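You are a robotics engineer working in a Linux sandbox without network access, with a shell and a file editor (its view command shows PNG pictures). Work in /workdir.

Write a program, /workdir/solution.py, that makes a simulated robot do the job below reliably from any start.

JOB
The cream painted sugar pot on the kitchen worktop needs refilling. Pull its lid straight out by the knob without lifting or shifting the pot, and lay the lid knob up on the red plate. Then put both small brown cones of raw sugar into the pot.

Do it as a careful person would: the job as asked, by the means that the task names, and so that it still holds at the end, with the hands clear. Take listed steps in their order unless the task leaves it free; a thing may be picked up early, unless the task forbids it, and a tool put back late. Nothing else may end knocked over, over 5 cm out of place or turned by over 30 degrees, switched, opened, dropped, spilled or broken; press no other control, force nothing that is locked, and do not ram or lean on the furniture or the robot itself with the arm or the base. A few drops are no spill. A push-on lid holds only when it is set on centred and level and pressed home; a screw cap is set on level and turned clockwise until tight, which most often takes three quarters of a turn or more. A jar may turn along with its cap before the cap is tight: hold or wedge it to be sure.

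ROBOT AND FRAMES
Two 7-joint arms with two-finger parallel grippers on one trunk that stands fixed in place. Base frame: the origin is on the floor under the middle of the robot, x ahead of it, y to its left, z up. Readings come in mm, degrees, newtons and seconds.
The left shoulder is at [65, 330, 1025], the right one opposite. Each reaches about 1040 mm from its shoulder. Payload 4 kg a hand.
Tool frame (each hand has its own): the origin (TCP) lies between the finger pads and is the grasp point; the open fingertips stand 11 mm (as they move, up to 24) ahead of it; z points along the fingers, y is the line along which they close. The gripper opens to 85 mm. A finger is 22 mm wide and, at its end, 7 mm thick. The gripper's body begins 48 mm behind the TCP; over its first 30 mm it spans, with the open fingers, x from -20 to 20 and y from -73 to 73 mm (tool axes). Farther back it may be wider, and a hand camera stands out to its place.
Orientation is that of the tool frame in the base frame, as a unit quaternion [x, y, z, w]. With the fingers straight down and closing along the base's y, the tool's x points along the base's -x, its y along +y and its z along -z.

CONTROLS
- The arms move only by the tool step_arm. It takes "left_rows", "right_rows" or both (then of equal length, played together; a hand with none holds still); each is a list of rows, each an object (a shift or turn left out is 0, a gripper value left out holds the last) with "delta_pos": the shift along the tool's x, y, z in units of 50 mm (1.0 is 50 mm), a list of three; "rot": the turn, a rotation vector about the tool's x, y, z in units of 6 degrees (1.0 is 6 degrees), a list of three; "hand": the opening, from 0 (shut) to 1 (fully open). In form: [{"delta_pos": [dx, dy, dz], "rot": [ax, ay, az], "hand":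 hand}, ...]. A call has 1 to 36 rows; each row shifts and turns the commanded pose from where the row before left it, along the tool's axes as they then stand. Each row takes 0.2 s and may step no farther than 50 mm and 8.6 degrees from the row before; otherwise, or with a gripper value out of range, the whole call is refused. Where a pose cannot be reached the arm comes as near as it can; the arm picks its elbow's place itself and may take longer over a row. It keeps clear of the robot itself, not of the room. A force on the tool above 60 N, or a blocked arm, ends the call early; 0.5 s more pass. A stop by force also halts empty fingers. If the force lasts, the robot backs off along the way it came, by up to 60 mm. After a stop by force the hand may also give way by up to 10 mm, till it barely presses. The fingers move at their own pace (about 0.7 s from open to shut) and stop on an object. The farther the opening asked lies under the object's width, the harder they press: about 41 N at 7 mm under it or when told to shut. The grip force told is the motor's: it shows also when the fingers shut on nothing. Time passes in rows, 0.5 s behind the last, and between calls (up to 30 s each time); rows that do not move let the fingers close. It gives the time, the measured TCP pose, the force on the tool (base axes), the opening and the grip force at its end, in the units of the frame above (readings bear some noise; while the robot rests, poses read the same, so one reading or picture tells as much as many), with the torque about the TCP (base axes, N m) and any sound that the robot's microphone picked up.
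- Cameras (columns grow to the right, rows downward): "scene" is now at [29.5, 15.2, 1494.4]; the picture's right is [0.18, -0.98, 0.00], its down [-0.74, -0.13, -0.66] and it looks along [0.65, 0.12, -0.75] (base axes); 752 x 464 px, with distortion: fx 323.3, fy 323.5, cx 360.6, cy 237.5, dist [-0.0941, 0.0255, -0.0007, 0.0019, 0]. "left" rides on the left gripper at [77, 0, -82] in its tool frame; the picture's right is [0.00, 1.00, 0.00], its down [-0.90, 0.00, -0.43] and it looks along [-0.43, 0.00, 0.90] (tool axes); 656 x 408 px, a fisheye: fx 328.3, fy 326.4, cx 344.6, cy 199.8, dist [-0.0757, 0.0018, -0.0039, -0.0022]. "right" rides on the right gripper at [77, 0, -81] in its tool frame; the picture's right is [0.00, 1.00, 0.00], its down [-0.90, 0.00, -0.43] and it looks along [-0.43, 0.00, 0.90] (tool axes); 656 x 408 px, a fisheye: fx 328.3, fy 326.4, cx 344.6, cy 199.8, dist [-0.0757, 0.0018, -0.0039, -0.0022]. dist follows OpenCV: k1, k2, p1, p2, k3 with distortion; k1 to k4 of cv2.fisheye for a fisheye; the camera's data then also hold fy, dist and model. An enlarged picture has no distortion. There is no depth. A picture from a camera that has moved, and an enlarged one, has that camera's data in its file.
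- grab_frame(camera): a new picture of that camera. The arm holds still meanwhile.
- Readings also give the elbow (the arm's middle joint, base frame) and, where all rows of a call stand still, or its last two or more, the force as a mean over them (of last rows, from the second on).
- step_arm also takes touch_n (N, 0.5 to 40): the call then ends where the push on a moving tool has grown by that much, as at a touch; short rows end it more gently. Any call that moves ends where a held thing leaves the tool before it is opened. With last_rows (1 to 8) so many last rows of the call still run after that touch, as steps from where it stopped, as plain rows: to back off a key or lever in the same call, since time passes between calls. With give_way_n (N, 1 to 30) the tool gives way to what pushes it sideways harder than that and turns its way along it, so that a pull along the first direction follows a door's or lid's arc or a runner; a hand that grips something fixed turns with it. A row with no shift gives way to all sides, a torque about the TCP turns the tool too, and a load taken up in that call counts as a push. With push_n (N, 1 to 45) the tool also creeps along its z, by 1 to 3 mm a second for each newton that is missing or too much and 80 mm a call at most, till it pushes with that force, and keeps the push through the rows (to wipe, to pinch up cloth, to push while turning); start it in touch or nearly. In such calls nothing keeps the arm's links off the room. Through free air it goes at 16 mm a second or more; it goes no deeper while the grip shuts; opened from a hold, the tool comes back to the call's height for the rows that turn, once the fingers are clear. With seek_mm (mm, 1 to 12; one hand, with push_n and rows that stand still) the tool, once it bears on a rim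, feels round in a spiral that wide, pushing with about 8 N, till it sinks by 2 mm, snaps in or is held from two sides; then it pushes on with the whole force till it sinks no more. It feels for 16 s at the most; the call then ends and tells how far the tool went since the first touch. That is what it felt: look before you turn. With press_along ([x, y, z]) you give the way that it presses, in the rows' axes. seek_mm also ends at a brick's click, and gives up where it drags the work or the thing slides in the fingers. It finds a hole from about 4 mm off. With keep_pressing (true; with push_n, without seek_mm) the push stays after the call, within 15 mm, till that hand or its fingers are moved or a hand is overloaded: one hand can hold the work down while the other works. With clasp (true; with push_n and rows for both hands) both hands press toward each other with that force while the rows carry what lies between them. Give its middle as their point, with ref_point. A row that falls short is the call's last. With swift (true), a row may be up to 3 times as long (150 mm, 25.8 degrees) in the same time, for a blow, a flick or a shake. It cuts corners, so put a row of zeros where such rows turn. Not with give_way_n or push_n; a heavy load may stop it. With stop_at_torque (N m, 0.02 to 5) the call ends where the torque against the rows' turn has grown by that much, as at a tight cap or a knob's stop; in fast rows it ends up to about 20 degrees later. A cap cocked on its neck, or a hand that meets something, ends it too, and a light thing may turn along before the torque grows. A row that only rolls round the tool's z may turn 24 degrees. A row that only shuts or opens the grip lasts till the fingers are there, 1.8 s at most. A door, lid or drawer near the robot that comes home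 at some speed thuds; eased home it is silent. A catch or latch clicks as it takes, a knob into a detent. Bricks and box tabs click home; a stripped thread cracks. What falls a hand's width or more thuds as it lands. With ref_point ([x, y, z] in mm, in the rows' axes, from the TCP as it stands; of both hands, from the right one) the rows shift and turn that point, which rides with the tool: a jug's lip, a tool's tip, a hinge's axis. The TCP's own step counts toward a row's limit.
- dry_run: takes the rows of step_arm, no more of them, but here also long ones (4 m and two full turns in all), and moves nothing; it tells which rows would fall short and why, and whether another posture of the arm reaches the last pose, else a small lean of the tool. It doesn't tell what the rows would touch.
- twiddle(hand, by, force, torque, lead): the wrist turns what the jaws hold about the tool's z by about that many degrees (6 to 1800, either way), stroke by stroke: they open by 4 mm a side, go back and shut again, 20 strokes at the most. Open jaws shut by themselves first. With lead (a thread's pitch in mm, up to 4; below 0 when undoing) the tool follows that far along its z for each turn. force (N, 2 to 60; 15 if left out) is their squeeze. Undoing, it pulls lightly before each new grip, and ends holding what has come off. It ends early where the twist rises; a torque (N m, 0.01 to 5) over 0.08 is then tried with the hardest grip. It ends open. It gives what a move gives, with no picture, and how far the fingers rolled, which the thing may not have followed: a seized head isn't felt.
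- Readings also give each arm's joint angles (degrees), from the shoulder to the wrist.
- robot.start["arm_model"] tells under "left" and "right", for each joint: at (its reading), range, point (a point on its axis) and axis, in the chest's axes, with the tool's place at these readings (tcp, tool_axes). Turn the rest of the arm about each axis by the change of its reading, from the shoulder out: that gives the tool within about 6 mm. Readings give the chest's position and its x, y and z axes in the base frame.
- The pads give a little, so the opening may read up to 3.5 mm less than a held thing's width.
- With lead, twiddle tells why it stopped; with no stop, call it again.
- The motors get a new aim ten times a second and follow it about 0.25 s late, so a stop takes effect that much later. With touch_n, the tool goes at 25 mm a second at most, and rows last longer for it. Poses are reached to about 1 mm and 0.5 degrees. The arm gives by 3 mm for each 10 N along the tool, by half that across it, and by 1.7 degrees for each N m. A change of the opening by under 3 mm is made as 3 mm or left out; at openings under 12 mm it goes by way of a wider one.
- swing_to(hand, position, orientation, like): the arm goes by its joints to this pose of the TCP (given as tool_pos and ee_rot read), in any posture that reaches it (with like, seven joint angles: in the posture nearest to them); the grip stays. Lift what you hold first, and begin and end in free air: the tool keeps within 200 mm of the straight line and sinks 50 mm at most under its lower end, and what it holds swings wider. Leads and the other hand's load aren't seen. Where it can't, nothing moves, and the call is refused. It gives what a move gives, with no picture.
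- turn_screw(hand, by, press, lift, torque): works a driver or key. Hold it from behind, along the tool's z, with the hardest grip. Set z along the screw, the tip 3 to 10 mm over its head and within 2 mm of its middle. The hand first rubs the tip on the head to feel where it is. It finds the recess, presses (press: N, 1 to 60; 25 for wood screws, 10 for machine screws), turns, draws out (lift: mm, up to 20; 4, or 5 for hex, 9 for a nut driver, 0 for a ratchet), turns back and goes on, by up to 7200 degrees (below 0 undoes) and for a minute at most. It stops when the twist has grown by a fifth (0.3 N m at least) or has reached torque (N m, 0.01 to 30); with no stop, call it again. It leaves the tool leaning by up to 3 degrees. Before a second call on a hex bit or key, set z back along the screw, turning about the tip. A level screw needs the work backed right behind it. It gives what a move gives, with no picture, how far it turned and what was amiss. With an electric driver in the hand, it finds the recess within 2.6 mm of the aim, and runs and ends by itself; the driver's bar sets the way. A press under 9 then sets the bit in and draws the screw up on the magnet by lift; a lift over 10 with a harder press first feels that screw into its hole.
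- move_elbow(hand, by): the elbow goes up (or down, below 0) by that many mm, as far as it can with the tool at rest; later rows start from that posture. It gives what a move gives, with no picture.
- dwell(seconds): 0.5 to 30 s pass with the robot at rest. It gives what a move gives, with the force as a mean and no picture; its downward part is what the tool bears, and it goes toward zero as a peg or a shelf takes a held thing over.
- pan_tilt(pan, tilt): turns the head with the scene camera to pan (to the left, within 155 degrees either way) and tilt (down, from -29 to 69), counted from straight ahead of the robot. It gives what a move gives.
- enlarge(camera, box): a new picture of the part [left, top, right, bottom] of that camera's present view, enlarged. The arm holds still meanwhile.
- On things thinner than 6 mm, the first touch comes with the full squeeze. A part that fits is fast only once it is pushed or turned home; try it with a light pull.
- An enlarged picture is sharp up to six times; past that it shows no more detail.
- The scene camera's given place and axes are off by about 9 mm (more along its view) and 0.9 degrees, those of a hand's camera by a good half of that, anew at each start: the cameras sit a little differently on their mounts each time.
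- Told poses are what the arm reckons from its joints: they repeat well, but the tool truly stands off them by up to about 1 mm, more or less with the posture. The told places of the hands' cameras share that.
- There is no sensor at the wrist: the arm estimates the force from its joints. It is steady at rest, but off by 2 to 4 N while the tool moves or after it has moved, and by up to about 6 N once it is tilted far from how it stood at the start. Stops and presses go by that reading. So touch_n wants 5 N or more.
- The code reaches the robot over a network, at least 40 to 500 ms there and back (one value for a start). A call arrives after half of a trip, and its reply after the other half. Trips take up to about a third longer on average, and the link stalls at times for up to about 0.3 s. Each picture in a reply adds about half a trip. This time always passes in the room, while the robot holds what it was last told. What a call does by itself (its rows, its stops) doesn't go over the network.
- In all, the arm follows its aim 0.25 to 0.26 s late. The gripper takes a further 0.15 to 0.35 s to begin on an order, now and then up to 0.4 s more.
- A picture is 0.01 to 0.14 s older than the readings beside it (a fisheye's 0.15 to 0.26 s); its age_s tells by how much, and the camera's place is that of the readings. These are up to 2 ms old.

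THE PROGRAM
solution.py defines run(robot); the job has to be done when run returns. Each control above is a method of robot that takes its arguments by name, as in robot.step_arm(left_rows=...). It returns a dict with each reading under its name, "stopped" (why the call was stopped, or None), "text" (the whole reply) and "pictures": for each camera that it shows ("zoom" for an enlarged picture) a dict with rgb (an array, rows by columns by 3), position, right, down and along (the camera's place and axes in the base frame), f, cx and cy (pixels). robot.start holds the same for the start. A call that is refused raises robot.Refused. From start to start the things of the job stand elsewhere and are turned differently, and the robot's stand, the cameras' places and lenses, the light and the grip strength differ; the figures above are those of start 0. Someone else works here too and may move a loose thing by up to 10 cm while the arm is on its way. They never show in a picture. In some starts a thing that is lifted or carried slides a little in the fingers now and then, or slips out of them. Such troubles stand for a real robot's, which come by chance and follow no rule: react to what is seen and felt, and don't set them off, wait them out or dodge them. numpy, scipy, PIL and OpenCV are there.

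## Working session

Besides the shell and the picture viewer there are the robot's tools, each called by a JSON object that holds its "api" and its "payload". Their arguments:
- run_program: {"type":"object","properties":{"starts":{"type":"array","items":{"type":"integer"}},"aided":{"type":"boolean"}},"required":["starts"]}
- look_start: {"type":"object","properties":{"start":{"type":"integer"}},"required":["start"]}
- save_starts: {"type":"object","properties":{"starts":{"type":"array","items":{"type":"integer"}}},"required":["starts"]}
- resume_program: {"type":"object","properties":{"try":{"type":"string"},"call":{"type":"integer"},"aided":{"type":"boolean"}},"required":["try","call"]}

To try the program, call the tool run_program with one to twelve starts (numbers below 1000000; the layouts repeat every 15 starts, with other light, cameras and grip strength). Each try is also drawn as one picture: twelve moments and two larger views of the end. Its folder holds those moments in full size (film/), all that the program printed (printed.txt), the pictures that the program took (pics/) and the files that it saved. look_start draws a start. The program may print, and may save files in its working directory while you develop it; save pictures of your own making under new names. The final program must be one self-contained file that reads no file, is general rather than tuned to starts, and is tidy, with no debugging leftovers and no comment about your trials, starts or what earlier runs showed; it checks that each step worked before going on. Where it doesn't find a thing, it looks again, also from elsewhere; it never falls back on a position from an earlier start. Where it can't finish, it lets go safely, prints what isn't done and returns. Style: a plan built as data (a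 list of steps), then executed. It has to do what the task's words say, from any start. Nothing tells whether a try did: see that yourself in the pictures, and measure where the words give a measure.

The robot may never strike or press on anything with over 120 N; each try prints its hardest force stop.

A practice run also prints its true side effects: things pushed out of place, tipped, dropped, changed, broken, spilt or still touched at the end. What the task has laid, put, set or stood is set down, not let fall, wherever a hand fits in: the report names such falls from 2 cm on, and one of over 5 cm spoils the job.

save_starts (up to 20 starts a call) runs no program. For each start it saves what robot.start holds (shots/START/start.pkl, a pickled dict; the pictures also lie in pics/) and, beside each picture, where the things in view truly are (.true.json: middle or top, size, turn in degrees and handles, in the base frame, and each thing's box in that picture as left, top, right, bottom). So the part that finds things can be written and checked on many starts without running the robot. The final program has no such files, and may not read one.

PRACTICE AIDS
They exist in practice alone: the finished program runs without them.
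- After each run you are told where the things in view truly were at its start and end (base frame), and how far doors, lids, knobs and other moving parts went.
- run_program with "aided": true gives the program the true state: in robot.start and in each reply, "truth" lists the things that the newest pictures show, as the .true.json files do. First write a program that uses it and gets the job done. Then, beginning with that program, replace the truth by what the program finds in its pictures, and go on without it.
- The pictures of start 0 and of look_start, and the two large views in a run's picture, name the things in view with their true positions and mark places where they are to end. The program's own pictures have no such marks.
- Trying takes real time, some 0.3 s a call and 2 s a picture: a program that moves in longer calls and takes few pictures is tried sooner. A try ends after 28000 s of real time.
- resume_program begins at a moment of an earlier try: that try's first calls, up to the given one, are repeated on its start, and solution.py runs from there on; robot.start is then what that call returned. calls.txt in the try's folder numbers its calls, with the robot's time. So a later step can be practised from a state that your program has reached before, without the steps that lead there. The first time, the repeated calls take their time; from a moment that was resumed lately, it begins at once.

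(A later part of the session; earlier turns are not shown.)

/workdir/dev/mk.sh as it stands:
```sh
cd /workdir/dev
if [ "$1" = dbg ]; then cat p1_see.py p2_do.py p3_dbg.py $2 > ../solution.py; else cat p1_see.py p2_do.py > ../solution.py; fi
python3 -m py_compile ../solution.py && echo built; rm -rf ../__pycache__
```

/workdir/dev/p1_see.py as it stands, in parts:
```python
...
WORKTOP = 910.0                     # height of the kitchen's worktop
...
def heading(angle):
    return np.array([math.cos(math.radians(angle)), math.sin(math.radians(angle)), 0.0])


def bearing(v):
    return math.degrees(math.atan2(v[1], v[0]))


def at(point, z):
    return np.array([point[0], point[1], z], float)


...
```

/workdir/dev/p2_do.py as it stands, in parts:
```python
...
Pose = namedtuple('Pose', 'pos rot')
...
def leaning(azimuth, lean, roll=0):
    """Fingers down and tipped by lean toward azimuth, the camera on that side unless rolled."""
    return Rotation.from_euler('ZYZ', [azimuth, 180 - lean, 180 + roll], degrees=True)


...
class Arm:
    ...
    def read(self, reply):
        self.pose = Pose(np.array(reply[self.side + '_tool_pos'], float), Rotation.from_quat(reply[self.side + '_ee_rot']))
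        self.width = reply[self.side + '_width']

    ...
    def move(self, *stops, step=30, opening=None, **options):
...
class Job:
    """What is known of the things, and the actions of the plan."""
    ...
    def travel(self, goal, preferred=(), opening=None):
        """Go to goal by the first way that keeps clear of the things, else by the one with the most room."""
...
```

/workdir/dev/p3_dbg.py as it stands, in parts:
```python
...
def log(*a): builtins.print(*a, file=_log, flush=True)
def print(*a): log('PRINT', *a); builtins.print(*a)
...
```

```bash
cd /workdir; cut -c1-190 runs/008_start0/log.txt
```

```text
== find_work
     find -> [721.9 416.7 910. ] 1.5s
     find -> [755.2 209.2 910. ] 0.2s
   step_arm 0 t 5.1 pos [326.4, 322.8, 1192.9] F [0.0, 0.0, -0.7] w 85.3 g 0.1 J [85, -19, 56, 86, 16, 104, 154] 
   swing_to 0 t 12.4 pos [453.9, 390.6, 1186.8] F [-2.7, -1.6, 1.4] w 85.3 g 0.0 J [-11, -18, 6, 111, -17, 45, 27] 
== survey
   step_arm 2 t 13.7 pos [454.0, 389.4, 1188.1] F [-2.0, -0.1, 1.1] w 85.3 g 0.1 J [-11, -18, 6, 112, -17, 44, 27] 
   grab_frame 0  [('lid', [744.0, 433.0, 1022.0], 0), ('plate', [773.0, 221.0, 918.0], 0), ('sugar', [678.0, 337.0, 928.0], 0), ('pot', [744.0, 433.0, 956.0], 0), ('sugar', [515.0, 285.0, 92
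   step_arm 6 t 16.2 pos [450.4, 250.7, 1186.7] F [-1.7, 1.1, 2.1] w 85.3 g 0.1 J [-21, -20, -26, 110, -6, 43, -3] 
   grab_frame 1  [('lid', [744.0, 433.0, 1022.0], 0), ('plate', [773.0, 221.0, 918.0], 0), ('sugar', [678.0, 337.0, 928.0], 0), ('pot', [744.0, 433.0, 956.0], 0), ('sugar', [515.0, 285.0, 92
     camera_mount -> [ 76.2   3.1 -77.1] 1.0s
     find -> [741.5 433.3 910. ] 0.8s
     find -> [768.7 221.6 910. ] 0.2s
     find -> [651.4 612.7 910. ] 0.3s
     find -> [821.9 574.3 910. ] 0.4s
== take_lid
     choose [ 0. 40.  0.]
   step_arm 12 t 22.7 pos [677.5, 423.9, 1080.8] F [-1.3, 0.3, -0.1] w 46.3 g 0.0 J [-23, 19, -20, 92, 16, 31, -13] 
   grab_frame 2  [('lid', [744.0, 433.0, 1022.0], 0), ('plate', [773.0, 221.0, 918.0], 0), ('sugar', [678.0, 337.0, 928.0], 0), ('pot', [744.0, 433.0, 956.0], 0), ('sugar', [515.0, 285.0, 92
       scores 0.60 0.15 0.11
     find_lid -> [ 743.3  433.5 1002.     0.     0.     1. ] 1.0s
     choose [ 0. 35.  0.]
   step_arm 3 t 25.7 pos [718.5, 429.5, 1076.0] F [-2.4, -0.1, 0.4] w 46.3 g 0.1 J [-22, 28, -22, 77, 17, 43, -12] 
   grab_frame 3  [('lid', [744.0, 433.0, 1022.0], 0), ('plate', [773.0, 221.0, 918.0], 0), ('sugar', [678.0, 337.0, 928.0], 0), ('pot', [744.0, 433.0, 956.0], 0), ('sugar', [515.0, 285.0, 92
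       scores 0.59
     find_lid -> [ 742.9  432.7 1002.     0.     0.     1. ] 0.1s
   step_arm 9 t 29.0 pos [735.7, 431.5, 1053.5] F [-2.7, -0.9, 2.1] w 46.3 g 0.1 J [-21, 31, -21, 76, 18, 40, -13] 
   step_arm 1 t 30.7 pos [735.6, 431.5, 1053.9] F [-2.5, -0.9, 2.2] w 22.1 g 41.4 J [-21, 31, -21, 76, 18, 40, -13] 
   step_arm 6 t 32.7 pos [735.4, 430.9, 1080.1] F [-1.9, -0.9, -0.9] w 22.1 g 41.0 J [-21, 30, -21, 73, 17, 45, -12] 
== lay_lid
     choose [ 0. 35.  0.]
   step_arm 14 t 36.4 pos [761.3, 223.4, 996.2] F [-0.8, -0.1, 1.0] w 22.1 g 40.9 J [-2, 37, -20, 77, 22, 34, -16] 
   grab_frame 4  [('lid', [770.0, 222.0, 965.0], 0), ('plate', [773.0, 221.0, 918.0], 0), ('sugar', [678.0, 337.0, 928.0], 0), ('pot', [744.0, 433.0, 956.0], 0), ('sugar', [515.0, 285.0, 928
     find -> [771.2 221.3 910. ] 0.1s
     choose [ 0. 35.  0.]
   step_arm 3 t 38.4 pos [763.4, 222.0, 985.6] F [-1.1, -1.2, 0.8] w 22.1 g 41.0 J [-2, 38, -19, 77, 22, 33, -16] 
   step_arm 8 t 40.8 pos [763.9, 222.8, 967.6] F [-1.4, -0.8, 2.0] w 22.1 g 40.7 J [-2, 38, -18, 79, 23, 30, -16] stopped in row 8 (left hand): the force on the tool changed by as much as wa
   step_arm 1 t 42.3 pos [764.0, 222.8, 967.6] F [-1.3, -0.9, 1.5] w 46.3 g 0.0 J [-2, 38, -18, 79, 23, 30, -16] 
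   step_arm 5 t 44.1 pos [744.5, 226.1, 996.3] F [-1.5, -2.1, 0.4] w 46.3 g 0.2 J [-3, 34, -20, 81, 21, 32, -15] 
== check_lid
     choose [ 0. 32.  0.]
   step_arm 4 t 45.8 pos [706.4, 230.9, 1060.4] F [-0.8, -1.9, -0.2] w 46.3 g 0.0 J [-6, 28, -23, 78, 17, 44, -12] 
   grab_frame 5  [('lid', [772.0, 221.0, 936.0], 0), ('plate', [773.0, 221.0, 918.0], 0), ('sugar', [678.0, 337.0, 928.0], 0), ('pot', [744.0, 433.0, 956.0], 0), ('sugar', [515.0, 285.0, 928
       scores 0.43 0.15 0.15
     find_lid -> [771.  222.9 916.    0.    0.    1. ] 0.8s
     find -> [771.4 222.1 910. ] 0.1s
== find_cones
   step_arm 12 t 50.4 pos [470.1, 398.7, 1188.6] F [-2.0, -0.7, 0.7] w 85.3 g 0.1 J [-32, -15, -8, 109, -25, 46, 34] 
   grab_frame 6  [('lid', [772.0, 221.0, 936.0], 0), ('plate', [773.0, 221.0, 918.0], 0), ('sugar', [678.0, 337.0, 928.0], 0), ('pot', [744.0, 433.0, 956.0], 0), ('sugar', [515.0, 285.0, 928
   enlarge 7 [201, 101, 471, 363] 
       scores 0.61 0.54 0.16 0.14
       scores 0.47L 0.32L 0.29L 0.25L
       scores 0.61 0.54
     find_cones -> [array([676.3, 337.6, 928. ,   0. ,   0. ,   1. ]), array([513.7, 284.9, 928. ,   0. ,   0. ,   1. ])] 2.1s
== take_cone
     choose [ 0. 35.  0.]
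   step_arm 8 t 56.0 pos [612.1, 336.4, 1059.6] F [-3.0, -0.7, 0.8] w 46.3 g 0.1 J [-19, 13, -23, 101, 12, 32, -10] 
   grab_frame 8  [('lid', [772.0, 221.0, 936.0], 0), ('plate', [773.0, 221.0, 918.0], 0), ('sugar', [678.0, 337.0, 928.0], 0), ('pot', [744.0, 433.0, 956.0], 0), ('sugar', [515.0, 285.0, 928
   enlarge 9 [161, 30, 521, 385] 
       scores 0.64 0.19 0.17 0.15
       scores 0.43L 0.39L 0.37L 0.36L
       scores 0.64
     find_cones -> [array([677.1, 337.2, 928. ,   0. ,   0. ,   1. ])] 1.7s
     choose [-10.  25.   0.]
   step_arm 4 t 60.3 pos [647.7, 341.6, 991.3] F [-2.7, -0.6, 1.6] w 46.3 g 0.1 J [-22, 28, -28, 90, 13, 41, 2] 
   grab_frame 10  [('lid', [772.0, 221.0, 936.0], 0), ('plate', [773.0, 221.0, 918.0], 0), ('sugar', [678.0, 337.0, 928.0], 0), ('pot', [744.0, 433.0, 956.0], 0), ('sugar', [515.0, 285.0, 92
   enlarge 11 [258, 128, 418, 288] 
       scores 0.63
       scores 0.24L
       scores 0.63
     find_cones -> [array([677.2, 337.3, 928. ,   0. ,   0. ,   1. ])] 0.1s
   step_arm 13 t 64.9 pos [667.2, 339.1, 951.9] F [-1.5, -1.0, 1.2] w 46.3 g 0.1 J [-20, 32, -25, 90, 15, 36, 0] 
   step_arm 1 t 66.8 pos [667.2, 339.1, 952.1] F [-1.5, -1.1, 1.3] w 26.5 g 40.7 J [-20, 32, -25, 90, 15, 36, 0] 
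   step_arm 4 t 68.5 pos [667.1, 339.4, 969.8] F [-1.2, -1.6, -1.6] w 26.5 g 40.6 J [-20, 31, -26, 88, 14, 39, 0] 
== put_cone
     choose [ 0. 25.  0.]
   step_arm 14 t 72.1 pos [662.6, 421.0, 1061.7] F [-1.5, -1.6, 0.4] w 26.5 g 40.6 J [-19, 25, -16, 78, 10, 52, -7] 
   grab_frame 12  [('lid', [772.0, 221.0, 936.0], 0), ('plate', [773.0, 221.0, 918.0], 0), ('sugar', [674.0, 422.0, 1038.0], 1), ('pot', [744.0, 433.0, 956.0], 0), ('sugar', [515.0, 285.0, 9
     find -> [742.1 432.9 910. ] 0.1s
   step_arm 9 t 75.3 pos [717.5, 429.0, 1049.4] F [-0.8, -1.1, 1.0] w 26.5 g 41.4 J [-18, 33, -17, 67, 12, 56, -8] 
   step_arm 9 t 77.9 pos [729.4, 431.2, 1024.6] F [-1.6, -1.8, 0.9] w 26.5 g 40.9 J [-17, 36, -16, 67, 13, 54, -8] 
   step_arm 9 t 80.7 pos [743.3, 432.8, 996.3] F [-2.5, -1.0, 0.2] w 26.5 g 40.8 J [-16, 38, -15, 67, 13, 50, -8] 
   step_arm 1 t 82.6 pos [743.1, 432.8, 996.1] F [-2.6, -1.0, 0.5] w 30.7 g 0.1 J [-16, 38, -15, 67, 13, 50, -8] 
== check_pot
   step_arm 6 t 84.6 pos [722.2, 429.9, 1041.1] F [-0.5, -1.0, -1.2] w 30.7 g 0.0 J [-17, 34, -16, 67, 12, 55, -8] 
     choose [ 0. 35.  0.]
   step_arm 3 t 86.1 pos [692.2, 425.7, 1061.2] F [-1.3, 0.0, 0.3] w 45.5 g 0.1 J [-19, 24, -16, 85, 12, 37, -10] 
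   grab_frame 13  [('lid', [772.0, 221.0, 936.0], 0), ('plate', [773.0, 221.0, 918.0], 0), ('sugar', [732.0, 443.0, 928.0], 99), ('pot', [744.0, 433.0, 956.0], 0), ('sugar', [515.0, 285.0, 9
     find -> [741.7 433.1 910. ] 0.1s
   enlarge 14 [248, 107, 431, 287] 
     sugar_area -> 364 0.0s
== find_cones
== take_cone
     choose [ 0. 35.  0.]
   step_arm 11 t 90.2 pos [448.9, 290.0, 1061.4] F [-1.9, -0.3, 1.2] w 45.5 g 0.1 J [-23, -10, -23, 122, -12, 33, 13] 
   grab_frame 15  [('lid', [772.0, 221.0, 936.0], 0), ('plate', [773.0, 221.0, 918.0], 0), ('sugar', [732.0, 443.0, 928.0], 99), ('pot', [744.0, 433.0, 956.0], 0), ('sugar', [515.0, 285.0, 9
   enlarge 16 [160, 29, 517, 382] 
       scores 0.60 0.17 0.15 0.15
       scores 0.34L 0.32L 0.31L 0.27L
       scores 0.60
     find_cones -> [array([513.7, 284.4, 928. ,   0. ,   0. ,   1. ])] 1.9s
     choose [ 0. 25.  0.]
   step_arm 4 t 94.8 pos [485.6, 288.0, 991.8] F [-0.8, -1.0, 1.3] w 45.5 g 0.0 J [-22, 6, -29, 118, 6, 32, -5] 
   grab_frame 17  [('lid', [772.0, 221.0, 936.0], 0), ('plate', [773.0, 221.0, 918.0], 0), ('sugar', [732.0, 443.0, 928.0], 99), ('pot', [744.0, 433.0, 956.0], 0), ('sugar', [515.0, 285.0, 9
   enlarge 18 [259, 132, 420, 291] 
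       scores 0.58
       scores 0.30L 0.25L 0.22L
       scores 0.58
     find_cones -> [array([514.4, 285.2, 928. ,   0. ,   0. ,   1. ])] 0.2s
   step_arm 13 t 99.4 pos [504.5, 285.8, 951.6] F [-2.1, -1.6, 0.6] w 45.5 g 0.1 J [-18, 13, -28, 119, 16, 26, -16] 
   step_arm 1 t 101.5 pos [504.4, 285.8, 951.8] F [-2.3, -1.6, 0.7] w 26.5 g 40.9 J [-18, 13, -28, 119, 16, 26, -16] 
   step_arm 4 t 103.2 pos [504.0, 286.4, 970.0] F [0.0, 0.0, -1.9] w 26.5 g 40.7 J [-20, 11, -29, 117, 13, 29, -12] 
== put_cone
     choose [ 0. 25.  0.]
   step_arm 18 t 107.7 pos [663.3, 420.7, 1062.1] F [-1.6, -0.7, -0.4] w 26.5 g 41.1 J [-22, 26, -22, 78, 14, 54, -10] 
   grab_frame 19  [('lid', [772.0, 221.0, 936.0], 0), ('plate', [773.0, 221.0, 918.0], 0), ('sugar', [732.0, 443.0, 928.0], 99), ('pot', [744.0, 433.0, 956.0], 0), ('sugar', [674.0, 422.0, 1
     find -> [742.1 432.9 910. ] 0.1s
   step_arm 8 t 110.7 pos [717.8, 428.9, 1049.3] F [-1.5, -1.4, 1.6] w 26.5 g 39.8 J [-19, 34, -20, 67, 15, 56, -10] 
   step_arm 8 t 113.1 pos [728.6, 430.8, 1023.7] F [-2.3, -1.1, 1.7] w 26.5 g 40.9 J [-19, 36, -19, 67, 16, 54, -10] 
   step_arm 9 t 115.8 pos [743.1, 432.5, 995.9] F [-2.0, -0.4, 2.0] w 26.5 g 40.8 J [-18, 39, -19, 67, 16, 51, -10] 
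   step_arm 1 t 117.2 pos [743.0, 432.5, 996.2] F [-2.0, -0.4, 2.3] w 30.7 g 0.0 J [-18, 39, -19, 67, 16, 51, -10] 
== check_pot
   step_arm 6 t 119.2 pos [722.0, 429.7, 1040.6] F [-1.2, -0.3, -0.3] w 30.7 g 0.0 J [-20, 35, -21, 67, 16, 56, -10] 
     choose [ 0. 35.  0.]
   step_arm 3 t 120.7 pos [692.8, 425.3, 1062.2] F [-1.7, -0.3, 1.1] w 46.0 g 0.1 J [-23, 24, -21, 84, 17, 38, -13] 
   grab_frame 20  [('lid', [772.0, 221.0, 936.0], 0), ('plate', [773.0, 221.0, 918.0], 0), ('sugar', [732.0, 444.0, 928.0], 100), ('pot', [744.0, 433.0, 956.0], 0), ('sugar', [751.0, 418.0, 
     find -> [741.5 433.1 910. ] 0.1s
   enlarge 21 [248, 108, 431, 287] 
     sugar_area -> 876 0.0s
== keep_lid
     choose [ 0. 32.  0.]
   step_arm 8 t 124.2 pos [707.1, 231.8, 1059.7] F [-1.1, 0.7, 1.0] w 46.0 g 0.1 J [-6, 29, -24, 77, 19, 46, -13] 
   grab_frame 22  [('lid', [772.0, 221.0, 936.0], 0), ('plate', [773.0, 221.0, 918.0], 0), ('sugar', [732.0, 444.0, 928.0], 100), ('pot', [744.0, 433.0, 956.0], 0), ('sugar', [751.0, 418.0, 
       scores 0.46 0.16 0.15
     find_lid -> [771.  220.6 916.    0.    0.    1. ] 0.9s
     find -> [771.4 221.2 910. ] 0.1s
== withdraw
   step_arm 11 t 128.7 pos [469.7, 328.7, 1186.7] F [-1.3, -1.6, 0.6] w 85.3 g 0.2 J [-24, -18, -15, 111, -15, 42, 15] 
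PRINT Done: the lid lies on the plate and both cones are in the pot.
CPU 14.646795478
```

View /workdir/runs/008_start0/film.png

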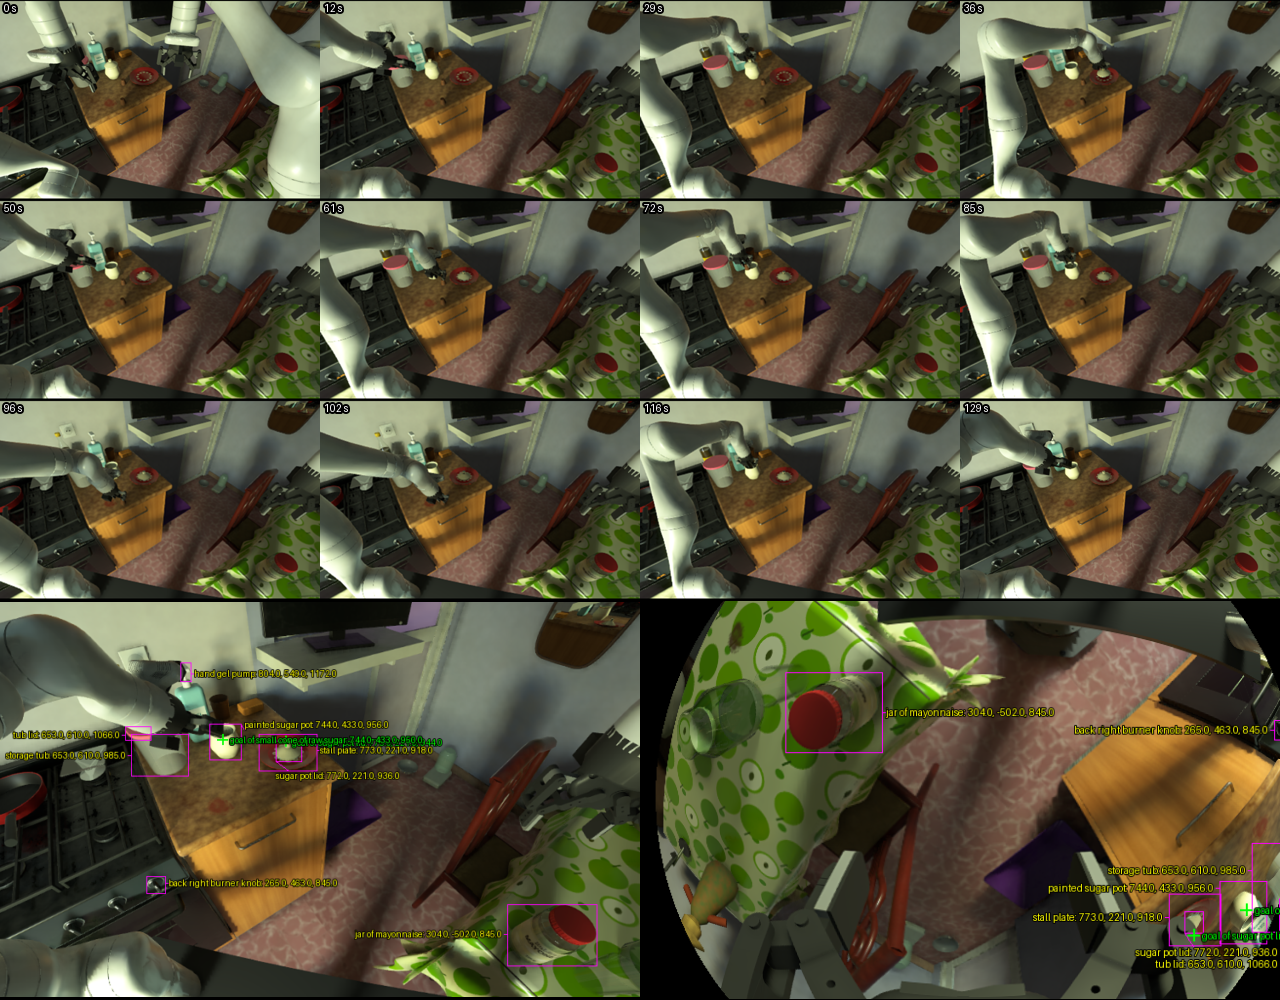

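{"api": "run_program", "payload": {"starts": [1,6,14,15,12,10,13,8], "aided": true}}

```text
start 1: the program ran to its end; ended at 126 s after 65 calls; force stops 0; side effects: none; picture: runs/009_start1/film.png
truly, at the start (base frame, mm): sugar pot lid middle [220.0, 779.0, 1022.0], turned -90.0 degrees; stall plate middle [341.0, 586.0, 918.0], turned -113.0 degrees; small cone of raw sugar middle [185.0, 642.0, 928.0], turned 144.0 degrees; painted sugar pot middle [220.0, 779.0, 956.0], turned -90.0 degrees; small cone of raw sugar middle [53.0, 584.0, 928.0], turned -48.0 degrees; jar of mayonnaise middle [520.0, -190.0, 845.0], turned -70.0 degrees
truly, at the end (base frame, mm): sugar pot lid middle [341.0, 587.0, 936.0], turned -148.0 degrees; stall plate middle [341.0, 586.0, 918.0], turned -113.0 degrees; small cone of raw sugar middle [213.0, 785.0, 932.0], turned 156.0 degrees; painted sugar pot middle [220.0, 779.0, 956.0], turned -90.0 degrees; small cone of raw sugar middle [230.0, 799.0, 965.0], turned -148.0 degrees; hand gel pump middle [130.0, 903.0, 1172.0], slid to -0.0 (shut 0.0, open 14.0); tub lid middle [-20.0, 839.0, 1066.0], turned -90.0 degrees; jar of mayonnaise middle [520.0, -190.0, 845.0], turned -70.0 degrees; hand gel bottle middle [130.0, 919.0, 1020.0], turned 0.0 degrees; storage tub middle [-20.0, 839.0, 985.0], turned -90.0 degrees
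truly, parts that move: hand gel pump slides from 0 (shut) to 14 (open) mm: -0 at the start, -0 to -0 on the way, -0 at the end; back right burner knob turns from 0 (shut) to 160 (open) degrees: -0 at the start, -0 to -0 on the way, -0 at the end; front right burner knob turns from 0 (shut) to 160 (open) degrees: 0 at the start, 0 to 0 on the way, 0 at the end
Done: the lid lies on the plate and both cones are in the pot.

start 6: the program ran to its end; ended at 112 s after 65 calls; force stops 0; side effects: none; picture: runs/009_start6/film.png
truly, at the start (base frame, mm): sugar pot lid middle [816.0, 363.0, 1022.0], turned -135.0 degrees; stall plate middle [809.0, 187.0, 918.0], turned -135.0 degrees; small cone of raw sugar middle [564.0, 387.0, 928.0], turned -45.0 degrees; painted sugar pot middle [816.0, 363.0, 956.0], turned -135.0 degrees; small cone of raw sugar middle [717.0, 385.0, 928.0], turned 124.0 degrees; back right burner knob middle [336.0, 463.0, 845.0], turned to -0.0 degrees (shut 0.0, open 160.0); front right burner knob middle [265.0, 534.0, 845.0], turned to 0.0 degrees (shut 0.0, open 160.0)
truly, at the end (base frame, mm): sugar pot lid middle [810.0, 187.0, 936.0], turned -148.0 degrees; stall plate middle [809.0, 187.0, 918.0], turned -135.0 degrees; small cone of raw sugar middle [833.0, 366.0, 933.0], turned -73.0 degrees; painted sugar pot middle [816.0, 363.0, 956.0], turned -135.0 degrees; small cone of raw sugar middle [801.0, 361.0, 932.0], turned 129.0 degrees; tub lid middle [689.0, 576.0, 1066.0], turned -135.0 degrees; hand gel pump middle [840.0, 515.0, 1172.0], slid to -0.0 (shut 0.0, open 14.0); storage tub middle [689.0, 576.0, 985.0], turned -135.0 degrees; jar of mayonnaise middle [375.0, -502.0, 845.0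], turned -115.0 degrees; back right burner knob middle [336.0, 463.0, 845.0], turned to -0.0 degrees (shut 0.0, open 160.0); hand gel bottle middle [851.0, 526.0, 1020.0], turned -45.0 degrees
truly, parts that move: back right burner knob turns from 0 (shut) to 160 (open) degrees: -0 at the start, -0 to -0 on the way, -0 at the end; front right burner knob turns from 0 (shut) to 160 (open) degrees: 0 at the start, 0 to 0 on the way, 0 at the end; hand gel pump slides from 0 (shut) to 14 (open) mm: -0 at the start, -0 to -0 on the way, -0 at the end; back middle burner knob turns from 0 (shut) to 160 (open) degrees: 0 at the start, 0 to 0 on the way, 0 at the end
Done: the lid lies on the plate and both cones are in the pot.

start 14: the program ran to its end; ended at 123 s after 75 calls; force stops 0; side effects: none; picture: runs/009_start14/film.png
truly, at the start (base frame, mm): sugar pot lid middle [732.0, 351.0, 1022.0], turned -135.0 degrees; stall plate middle [725.0, 174.0, 918.0], turned -135.0 degrees; small cone of raw sugar middle [593.0, 271.0, 928.0], turned 78.0 degrees; painted sugar pot middle [732.0, 351.0, 956.0], turned -135.0 degrees; small cone of raw sugar middle [614.0, 382.0, 928.0], turned -79.0 degrees; back right burner knob middle [265.0, 463.0, 845.0], turned to -0.0 degrees (shut 0.0, open 160.0); tub lid middle [605.0, 563.0, 1066.0], turned -135.0 degrees; front right burner knob middle [194.0, 534.0, 845.0], turned to 0.0 degrees (shut 0.0, open 160.0); storage tub middle [605.0, 563.0, 985.0], turned -135.0 degrees
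truly, at the end (base frame, mm): sugar pot lid middle [726.0, 174.0, 936.0], turned -150.0 degrees; stall plate middle [725.0, 174.0, 918.0], turned -135.0 degrees; small cone of raw sugar middle [747.0, 343.0, 934.0], turned 66.0 degrees; painted sugar pot middle [733.0, 351.0, 956.0], turned -135.0 degrees; small cone of raw sugar middle [719.0, 358.0, 932.0], turned -84.0 degrees; tub lid middle [605.0, 563.0, 1066.0], turned -135.0 degrees; hand gel pump middle [756.0, 502.0, 1172.0], slid to -0.0 (shut 0.0, open 14.0); storage tub middle [605.0, 563.0, 985.0], turned -135.0 degrees; jar of mayonnaise middle [304.0, -502.0, 845.0], turned -115.0 degrees; back right burner knob middle [265.0, 463.0, 845.0], turned to -0.0 degrees (shut 0.0, open 160.0); hand gel bottle middle [768.0, 514.0, 1020.0], turned -45.0 degrees
truly, parts that move: back right burner knob turns from 0 (shut) to 160 (open) degrees: -0 at the start, -0 to -0 on the way, -0 at the end; front right burner knob turns from 0 (shut) to 160 (open) degrees: 0 at the start, 0 to 0 on the way, 0 at the end; hand gel pump slides from 0 (shut) to 14 (open) mm: -0 at the start, -0 to -0 on the way, -0 at the end
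Done: the lid lies on the plate and both cones are in the pot.

start 15: the program ran to its end; ended at 142 s after 65 calls; force stops 0; side effects: none; picture: runs/009_start15/film.png
truly, at the start (base frame, mm): sugar pot lid middle [744.0, 433.0, 1022.0], turned 115.0 degrees; stall plate middle [773.0, 221.0, 918.0], turned -135.0 degrees; small cone of raw sugar middle [678.0, 337.0, 928.0], turned -68.0 degrees; painted sugar pot middle [744.0, 433.0, 956.0], turned 115.0 degrees; small cone of raw sugar middle [515.0, 285.0, 928.0], turned 165.0 degrees; back right burner knob middle [265.0, 463.0, 845.0], turned to -0.0 degrees (shut 0.0, open 160.0); tub lid middle [653.0, 610.0, 1066.0], turned -135.0 degrees; front right burner knob middle [194.0, 534.0, 845.0], turned to 0.0 degrees (shut 0.0, open 160.0); storage tub middle [653.0, 610.0, 985.0], turned -135.0 degrees
truly, at the end (base frame, mm): sugar pot lid middle [773.0, 223.0, 936.0], turned 94.0 degrees; stall plate middle [773.0, 221.0, 918.0], turned -135.0 degrees; small cone of raw sugar middle [729.0, 430.0, 932.0], turned -49.0 degrees; painted sugar pot middle [744.0, 433.0, 956.0], turned 115.0 degrees; small cone of raw sugar middle [761.0, 435.0, 934.0], turned 150.0 degrees; tub lid middle [653.0, 610.0, 1066.0], turned -135.0 degrees; storage tub middle [653.0, 610.0, 985.0], turned -135.0 degrees; hand gel pump middle [804.0, 549.0, 1172.0], slid to -0.0 (shut 0.0, open 14.0); jar of mayonnaise middle [304.0, -502.0, 845.0], turned -115.0 degrees; back right burner knob middle [265.0, 463.0, 845.0], turned to -0.0 degrees (shut 0.0, open 160.0)
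truly, parts that move: back right burner knob turns from 0 (shut) to 160 (open) degrees: -0 at the start, -0 to -0 on the way, -0 at the end; front right burner knob turns from 0 (shut) to 160 (open) degrees: 0 at the start, 0 to 0 on the way, 0 at the end; hand gel pump slides from 0 (shut) to 14 (open) mm: -0 at the start, -0 to -0 on the way, -0 at the end
Done: the lid lies on the plate and both cones are in the pot.

start 12: the program ran to its end; ended at 138 s after 72 calls; force stops 0; side effects: none; picture: runs/009_start12/film.png
truly, at the start (base frame, mm): sugar pot lid middle [775.0, 393.0, 1022.0], turned -135.0 degrees; stall plate middle [735.0, 197.0, 918.0], turned -48.0 degrees; small cone of raw sugar middle [583.0, 449.0, 928.0], turned 146.0 degrees; painted sugar pot middle [775.0, 393.0, 956.0], turned -135.0 degrees; small cone of raw sugar middle [551.0, 313.0, 928.0], turned -180.0 degrees; back right burner knob middle [300.0, 498.0, 845.0], turned to -0.0 degrees (shut 0.0, open 160.0); front right burner knob middle [229.0, 569.0, 845.0], turned to 0.0 degrees (shut 0.0, open 160.0); tub lid middle [648.0, 605.0, 1066.0], turned -135.0 degrees; back middle burner knob middle [155.0, 643.0, 845.0], turned to 0.0 degrees (shut 0.0, open 160.0); storage tub middle [648.0, 605.0, 985.0], turned -135.0 degrees
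truly, at the end (base frame, mm): sugar pot lid middle [735.0, 197.0, 936.0], turned -151.0 degrees; stall plate middle [735.0, 197.0, 918.0], turned -48.0 degrees; small cone of raw sugar middle [759.0, 391.0, 933.0], turned 139.0 degrees; painted sugar pot middle [775.0, 393.0, 956.0], turned -135.0 degrees; small cone of raw sugar middle [788.0, 404.0, 935.0], turned 130.0 degrees; tub lid middle [648.0, 605.0, 1066.0], turned -135.0 degrees; jar of mayonnaise middle [339.0, -467.0, 845.0], turned -115.0 degrees; storage tub middle [648.0, 605.0, 985.0], turned -135.0 degrees; back right burner knob middle [300.0, 498.0, 845.0], turned to -0.0 degrees (shut 0.0, open 160.0)
truly, parts that move: back right burner knob turns from 0 (shut) to 160 (open) degrees: -0 at the start, -0 to -0 on the way, -0 at the end; front right burner knob turns from 0 (shut) to 160 (open) degrees: 0 at the start, 0 to 0 on the way, 0 at the end; back middle burner knob turns from 0 (shut) to 160 (open) degrees: 0 at the start, 0 to 0 on the way, 0 at the end; hand gel pump slides from 0 (shut) to 14 (open) mm: -0 at the start, -0 to -0 on the way, -0 at the end
put the second cone into the pot: the cone has moved
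Done: the lid lies on the plate and both cones are in the pot.

start 10: the program ran to its end; ended at 262 s after 105 calls; force stops 0; side effects: sugar pot lid was dropped, not set down; sugar pot lid was let fall 11 cm into its place; picture: runs/009_start10/film.png
truly, at the start (base frame, mm): sugar pot lid middle [875.0, 400.0, 1022.0], turned -53.0 degrees; stall plate middle [788.0, 206.0, 918.0], turned -138.0 degrees; small cone of raw sugar middle [516.0, 424.0, 928.0], turned 141.0 degrees; painted sugar pot middle [875.0, 400.0, 956.0], turned -53.0 degrees; small cone of raw sugar middle [666.0, 354.0, 928.0], turned 103.0 degrees; back right burner knob middle [336.0, 463.0, 845.0], turned to -0.0 degrees (shut 0.0, open 160.0); front right burner knob middle [265.0, 534.0, 845.0], turned to 0.0 degrees (shut 0.0, open 160.0); tub lid middle [687.0, 614.0, 1066.0], turned -135.0 degrees; storage tub middle [687.0, 614.0, 985.0], turned -135.0 degrees; back middle burner knob middle [191.0, 608.0, 845.0], turned to 0.0 degrees (shut 0.0, open 160.0)
truly, at the end (base frame, mm): sugar pot lid middle [820.0, 280.0, 940.0], turned 9.0 degrees; stall plate middle [787.0, 205.0, 918.0], turned -138.0 degrees; small cone of raw sugar middle [516.0, 424.0, 928.0], turned 141.0 degrees; painted sugar pot middle [875.0, 400.0, 956.0], turned -53.0 degrees; small cone of raw sugar middle [666.0, 354.0, 928.0], turned 103.0 degrees; tub lid middle [687.0, 614.0, 1066.0], turned -135.0 degrees; storage tub middle [687.0, 614.0, 985.0], turned -135.0 degrees; jar of mayonnaise middle [375.0, -502.0, 845.0], turned -115.0 degrees; back right burner knob middle [336.0, 463.0, 845.0], turned to -0.0 degrees (shut 0.0, open 160.0); hand gel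 bottle middle [849.0, 565.0, 1020.0], turned -45.0 degrees
truly, parts that move: back right burner knob turns from 0 (shut) to 160 (open) degrees: -0 at the start, -0 to -0 on the way, -0 at the end; front right burner knob turns from 0 (shut) to 160 (open) degrees: 0 at the start, 0 to 0 on the way, 0 at the end; back middle burner knob turns from 0 (shut) to 160 (open) degrees: 0 at the start, 0 to 0 on the way, 0 at the end; hand gel pump slides from 0 (shut) to 14 (open) mm: -0 at the start, -0 to -0 on the way, -0 at the end
lay the lid on the plate: it slipped out of the fingers
lay the lid on the plate: the lid does not stay in its place
lay the lid on the plate: the lid does not stay in its place
lay the lid on the plate: the lid does not stay in its place
lay the lid on the plate: the lid does not stay in its place
lay the lid on the plate: the lid does not stay in its place
lay the lid on the plate: the lid does not stay in its place
lay the lid on the plate: the lid does not stay in its place
Not done: lay the lid on the plate; put the first cone into the pot; put the second cone into the pot; see that the lid still lies on the plate; take the hand clear

start 13: the program ran to its end; ended at 134 s after 80 calls; force stops 0; side effects: none; picture: runs/009_start13/film.png
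truly, at the start (base frame, mm): sugar pot lid middle [801.0, 480.0, 1022.0], turned 147.0 degrees; stall plate middle [803.0, 252.0, 918.0], turned -135.0 degrees; small cone of raw sugar middle [478.0, 441.0, 928.0], turned 24.0 degrees; painted sugar pot middle [801.0, 480.0, 956.0], turned 147.0 degrees; small cone of raw sugar middle [560.0, 420.0, 928.0], turned 6.0 degrees; back right burner knob middle [300.0, 498.0, 845.0], turned to -0.0 degrees (shut 0.0, open 160.0)
truly, at the end (base frame, mm): sugar pot lid middle [803.0, 252.0, 936.0], turned 128.0 degrees; stall plate middle [803.0, 252.0, 918.0], turned -135.0 degrees; small cone of raw sugar middle [812.0, 493.0, 934.0], turned 9.0 degrees; painted sugar pot middle [801.0, 480.0, 956.0], turned 147.0 degrees; small cone of raw sugar middle [797.0, 465.0, 933.0], turned 13.0 degrees; tub lid middle [683.0, 641.0, 1066.0], turned -135.0 degrees; jar of mayonnaise middle [339.0, -467.0, 845.0], turned -115.0 degrees; storage tub middle [683.0, 641.0, 985.0], turned -135.0 degrees; back right burner knob middle [300.0, 498.0, 845.0], turned to -0.0 degrees (shut 0.0, open 160.0); hand gel bottle middle [846.0, 591.0, 1020.0], turned -45.0 degrees
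truly, parts that move: back right burner knob turns from 0 (shut) to 160 (open) degrees: -0 at the start, -0 to -0 on the way, -0 at the end; hand gel pump slides from 0 (shut) to 14 (open) mm: -0 at the start, -0 to -0 on the way, -0 at the end; front right burner knob turns from 0 (shut) to 160 (open) degrees: 0 at the start, 0 to 0 on the way, 0 at the end; back middle burner knob turns from 0 (shut) to 160 (open) degrees: 0 at the start, 0 to 0 on the way, 0 at the end
lay the lid on the plate: it slipped out of the fingers
put the first cone into the pot: the cone has moved
Done: the lid lies on the plate and both cones are in the pot.

start 8: the program ran to its end; ended at 152 s after 94 calls; force stops 0; side effects: none; picture: runs/009_start8/film.png
truly, at the start (base frame, mm): sugar pot lid middle [749.0, 367.0, 1022.0], turned -135.0 degrees; stall plate middle [742.0, 190.0, 918.0], turned -135.0 degrees; small cone of raw sugar middle [535.0, 260.0, 928.0], turned 62.0 degrees; painted sugar pot middle [749.0, 367.0, 956.0], turned -135.0 degrees; small cone of raw sugar middle [546.0, 475.0, 928.0], turned 46.0 degrees; back right burner knob middle [265.0, 463.0, 845.0], turned to -0.0 degrees (shut 0.0, open 160.0); tub lid middle [621.0, 579.0, 1066.0], turned -135.0 degrees; front right burner knob middle [194.0, 534.0, 845.0], turned to 0.0 degrees (shut 0.0, open 160.0); storage tub middle [621.0, 579.0, 985.0], turned -135.0 degrees
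truly, at the end (base frame, mm): sugar pot lid middle [742.0, 189.0, 936.0], turned -148.0 degrees; stall plate middle [742.0, 190.0, 918.0], turned -135.0 degrees; small cone of raw sugar middle [748.0, 351.0, 933.0], turned -176.0 degrees; painted sugar pot middle [749.0, 367.0, 956.0], turned -135.0 degrees; small cone of raw sugar middle [737.0, 380.0, 928.0], turned 113.0 degrees; tub lid middle [621.0, 579.0, 1066.0], turned -135.0 degrees; storage tub middle [621.0, 579.0, 985.0], turned -135.0 degrees; jar of mayonnaise middle [304.0, -502.0, 845.0], turned -115.0 degrees; back right burner knob middle [265.0, 463.0, 845.0], turned to -0.0 degrees (shut 0.0, open 160.0); hand gel bottle middle [784.0, 530.0, 1020.0], turned -45.0 degrees
truly, parts that move: back right burner knob turns from 0 (shut) to 160 (open) degrees: -0 at the start, -0 to -0 on the way, -0 at the end; front right burner knob turns from 0 (shut) to 160 (open) degrees: 0 at the start, 0 to 0 on the way, 0 at the end; hand gel pump slides from 0 (shut) to 14 (open) mm: -0 at the start, -0 to -0 on the way, -0 at the end; back middle burner knob turns from 0 (shut) to 160 (open) degrees: 0 at the start, 0 to 0 on the way, 0 at the end
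lay the lid on the plate: it slipped out of the fingers
put the second cone into the pot: it slipped out of the fingers
put the second cone into the pot: it slipped out of the fingers
Done: the lid lies on the plate and both cones are in the pot.
```

```bash
cd /workdir; cat > dev/lg.py <<'E'
import sys,re,ast
# compact log: lg.py run [from] [to]
L=open('/workdir/runs/'+sys.argv[1]+'/log.txt').read().splitlines()
a=int(sys.argv[2]) if len(sys.argv)>2 else 0; b=int(sys.argv[3]) if len(sys.argv)>3 else len(L)
prev=set()
for i,l in enumerate(L[:b]):
    if 'grab_frame' in l and '[' in l:
        T=[(n,tuple(int(v) for v in c),t) for n,c,t in ast.literal_eval(l[l.index('['):])]
        l=l[:l.index('[')]+' '.join('%s%s%s'%(n,list(c),'/%s'%t if t else '') for n,c,t in T if (n,c,t) not in prev); prev|=set(T)
    l=re.sub(r' J \[.*?\]','',l); l=re.sub(r'\s+',' ',l).replace('array','').replace('step_arm','sa').replace('the force on the tool changed by as much as was asked','TOUCH').replace('(left hand)','')
    if i>=a: print(i,l[:150])
E
python3 dev/lg.py 009_start10 20 62; for r in 009_start13 009_start8; do echo $r; n=$(grep -n "PRINT" runs/$r/log.txt | grep slipped | cut -d: -f1); for k in $n; do python3 dev/lg.py $r $((k-5)) $((k+9)); echo; done; done
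```

```text
20  find_lid -> [ 876.1 400.2 1002. 0. 0. 1. ] 0.9s
21  choose [ 0. 35. 0.]
22  sa 3 t 26.6 pos [851.9, 397.6, 1077.2] F [-0.2, 0.0, -0.6] w 46.4 g 0.0 
23  grab_frame 3 
24  scores 0.59
25  find_lid -> [ 874.9 400.7 1002. 0. 0. 1. ] 0.1s
26  sa 9 t 29.5 pos [867.6, 399.8, 1052.6] F [1.2, 0.4, -0.7] w 46.4 g 0.0 
27  sa 1 t 31.5 pos [867.5, 399.8, 1053.0] F [1.2, 0.3, -0.8] w 22.0 g 31.8 
28  sa 6 t 33.4 pos [867.5, 400.0, 1079.1] F [0.2, 0.4, -1.8] w 22.0 g 31.9 
29 == lay_lid
30  choose [ 0. 35. 0.]
31  sa 14 t 35.3 pos [820.6, 299.9, 1079.2] F [2.4, -1.1, -0.9] w 0.0 g 22.6 stopped in row 7 : the held thing left the tool; the commanded pose is now t
32 PRINT lay the lid on the plate: it slipped out of the fingers
33 == let_go
34 == take_lid
35  choose [ 0. 32. 0.]
36  sa 4 t 36.8 pos [755.3, 303.1, 1060.1] F [1.6, -1.2, -1.5] w 46.1 g 0.0 
37  grab_frame 4 lid[820, 280, 940]/120 plate[787, 205, 918]
38  scores 0.22 0.18 0.15
39  scores 0.16 0.11 0.11
40  scores 0.28 0.24 0.21
41  find_lid -> None 2.6s
42  sa 10 t 42.3 pos [548.1, 384.3, 1187.8] F [2.5, -2.5, -1.0] w 84.8 g 0.0 
43  grab_frame 5 
44  scores 0.32 0.28 0.27
45  find_lid -> [945.1 403.8 929.8 0.1 -0. 1. ] 0.9s
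46  choose [ 0. 36. 0.]
47  sa 13 t 46.8 pos [880.2, 397.2, 1058.9] F [0.4, -1.4, 0.9] w 46.1 g 0.0 
48  grab_frame 6 
49  scores 0.06 0.05 0.04
50  scores 0.15 0.12 0.10
51  scores 0.17 0.07 0.05
52  find_lid -> None 1.8s
53  sa 13 t 52.1 pos [548.1, 382.4, 1186.6] F [1.0, -0.7, 1.8] w 84.8 g 0.0 
54  grab_frame 7 
55  scores 0.14 0.14 0.09
56  scores 0.32 0.27 0.26
57  find_lid -> [942.4 406.9 931.2 0.1 -0. 1. ] 1.4s
58  choose [ 0. 36. 0.]
59  sa 13 t 57.2 pos [877.5, 401.3, 1059.8] F [-0.5, -1.1, 0.3] w 46.1 g 0.1 
60  grab_frame 8 
61  scores 0.08 0.06 0.04
009_start13
25  find_lid -> [ 800.9 480.1 1002. 0. 0. 1. ] 0.1s
26  sa 8 t 28.1 pos [793.8, 478.5, 1052.9] F [-1.6, 0.2, -0.5] w 46.5 g 0.1 
27  sa 1 t 30.0 pos [793.7, 478.4, 1053.1] F [-1.6, 0.2, -0.4] w 21.6 g 32.0 
28  sa 6 t 31.9 pos [793.6, 478.5, 1079.9] F [-1.6, 1.3, -1.7] w 0.0 g 25.3 stopped in row 6 : the held thing left the tool; the commanded pose is now th
29 PRINT lay the lid on the plate: it slipped out of the fingers
30 == let_go
31 == take_lid
32  choose [ 0. 40. 0.]
33  sa 3 t 33.3 pos [736.9, 466.9, 1080.4] F [-0.6, 2.5, -1.8] w 45.6 g 0.0 
34  grab_frame 4 lid[800, 480, 1022]
35  scores 0.60 0.17 0.13
36  find_lid -> [ 800.3 480.7 1002. 0. 0. 1. ] 0.9s
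37  choose [ 0. 35. 0.]
38  sa 3 t 35.6 pos [777.6, 476.9, 1075.6] F [-2.0, -0.1, -1.7] w 45.6 g 0.1 

009_start8
28  sa 6 t 31.7 pos [741.8, 368.2, 1080.5] F [0.2, 0.1, -1.5] w 21.8 g 39.1 
29 == lay_lid
30  choose [ 0. 35. 0.]
31  sa 13 t 34.9 pos [735.8, 190.7, 997.4] F [-1.2, 0.6, 0.9] w 0.0 g 32.2 stopped in row 13 : the held thing left the tool; the commanded pose is now th
32 PRINT lay the lid on the plate: it slipped out of the fingers
33 == let_go
34  sa 5 t 36.5 pos [710.1, 195.8, 1034.0] F [0.3, 0.0, -0.7] w 0.0 g 30.9 
35 == take_lid
36  choose [ 0. 32. 0.]
37  sa 3 t 37.7 pos [672.6, 204.2, 1059.9] F [-1.1, -1.0, 0.2] w 45.5 g 0.1 
38  grab_frame 4 lid[750, 185, 936]
39  scores 0.51 0.23 0.19
40  find_lid -> [750.6 184.9 916. 0. 0. 1. ] 0.9s
41  choose [ 0. 31. 0.]

131  sa 4 t 101.8 pos [524.9, 262.6, 969.3] F [0.1, -0.5, 0.1] w 26.3 g 39.2 
132 == put_cone
133  choose [ 0. 25. 0.]
134  sa 16 t 105.4 pos [668.4, 363.4, 1062.2] F [-1.6, 0.3, 0.7] w 0.0 g 31.7 stopped in row 16 : the held thing left the tool; the commanded pose is now 
135 PRINT put the second cone into the pot: it slipped out of the fingers
136 == let_go
137 == find_cones
138 == take_cone
139  choose [ 0. 35. 0.]
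140  sa 4 t 106.8 pos [603.4, 360.1, 1059.8] F [-0.5, -0.9, 0.5] w 45.9 g 0.0 
141  grab_frame 21 sugar[677, 300, 928]
142  enlarge 22 [171, 31, 525, 380] 
143  scores 0.63 0.19 0.19 0.18
144  scores 0.40L 0.40L 0.37L 0.29L

157  sa 4 t 117.6 pos [666.3, 302.1, 969.6] F [-0.5, 0.2, -0.9] w 26.6 g 39.2 
158 == put_cone
159  choose [ 0. 25. 0.]
160  sa 11 t 119.8 pos [668.3, 342.6, 1061.6] F [-0.5, 0.4, -0.1] w 0.0 g 30.9 stopped in row 9 : the held thing left the tool; the commanded pose is now 
161 PRINT put the second cone into the pot: it slipped out of the fingers
162 == let_go
163 == find_cones
164 == take_cone
165  choose [ 0. 35. 0.]
166  sa 4 t 121.2 pos [602.8, 341.8, 1059.8] F [-0.3, 0.7, -0.3] w 45.9 g 0.1 
167  grab_frame 25 sugar[663, 271, 928]
168  enlarge 26 [171, 30, 525, 380] 
169  scores 0.64 0.21 0.21 0.19
170  scores 0.42L 0.42L 0.38L 0.25L
```

```bash
cd /workdir/dev; cat > x1.py <<'E'

def _carry(self):
    azimuth = bearing(self.pot - self.arm.shoulder); rot = leaning(azimuth, 25)
    self.travel(Pose(at(self.pot - 80 * heading(azimuth), WORKTOP + 152), rot))
    self.arm.move(Pose(at(self.pot - 12 * heading(azimuth), WORKTOP + 152), rot))
Job.carry_cone = _carry
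E
sh mk.sh dbg x1.py
```

```text
built
```

{"api": "run_program", "payload": {"starts": [0], "aided": true}}

```text
start 0: the program ran to its end; ended at 112 s after 59 calls; force stops 0; side effects: none; picture: runs/010_start0/film.png
truly, at the start (base frame, mm): sugar pot lid middle [744.0, 433.0, 1022.0], turned 115.0 degrees; stall plate middle [773.0, 221.0, 918.0], turned -135.0 degrees; small cone of raw sugar middle [678.0, 337.0, 928.0], turned -68.0 degrees; painted sugar pot middle [744.0, 433.0, 956.0], turned 115.0 degrees; small cone of raw sugar middle [515.0, 285.0, 928.0], turned 165.0 degrees; back right burner knob middle [265.0, 463.0, 845.0], turned to -0.0 degrees (shut 0.0, open 160.0); front right burner knob middle [194.0, 534.0, 845.0], turned to 0.0 degrees (shut 0.0, open 160.0)
truly, at the end (base frame, mm): sugar pot lid middle [772.0, 222.0, 936.0], turned 97.0 degrees; stall plate middle [773.0, 221.0, 918.0], turned -135.0 degrees; small cone of raw sugar middle [758.0, 427.0, 933.0], turned -45.0 degrees; painted sugar pot middle [743.0, 433.0, 956.0], turned 115.0 degrees; small cone of raw sugar middle [726.0, 430.0, 934.0], turned 99.0 degrees; tub lid middle [653.0, 610.0, 1066.0], turned -135.0 degrees; storage tub middle [653.0, 610.0, 985.0], turned -135.0 degrees; hand gel pump middle [804.0, 549.0, 1172.0], slid to -0.0 (shut 0.0, open 14.0); jar of mayonnaise middle [304.0, -502.0, 845.0], turned -115.0 degrees; back right burner knob middle [265.0, 463.0, 845.0], turned to -0.0 degrees (shut 0.0, open 160.0)
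truly, parts that move: back right burner knob turns from 0 (shut) to 160 (open) degrees: -0 at the start, -0 to -0 on the way, -0 at the end; front right burner knob turns from 0 (shut) to 160 (open) degrees: 0 at the start, 0 to 0 on the way, 0 at the end; hand gel pump slides from 0 (shut) to 14 (open) mm: -0 at the start, -0 to -0 on the way, -0 at the end
Done: the lid lies on the plate and both cones are in the pot.
```

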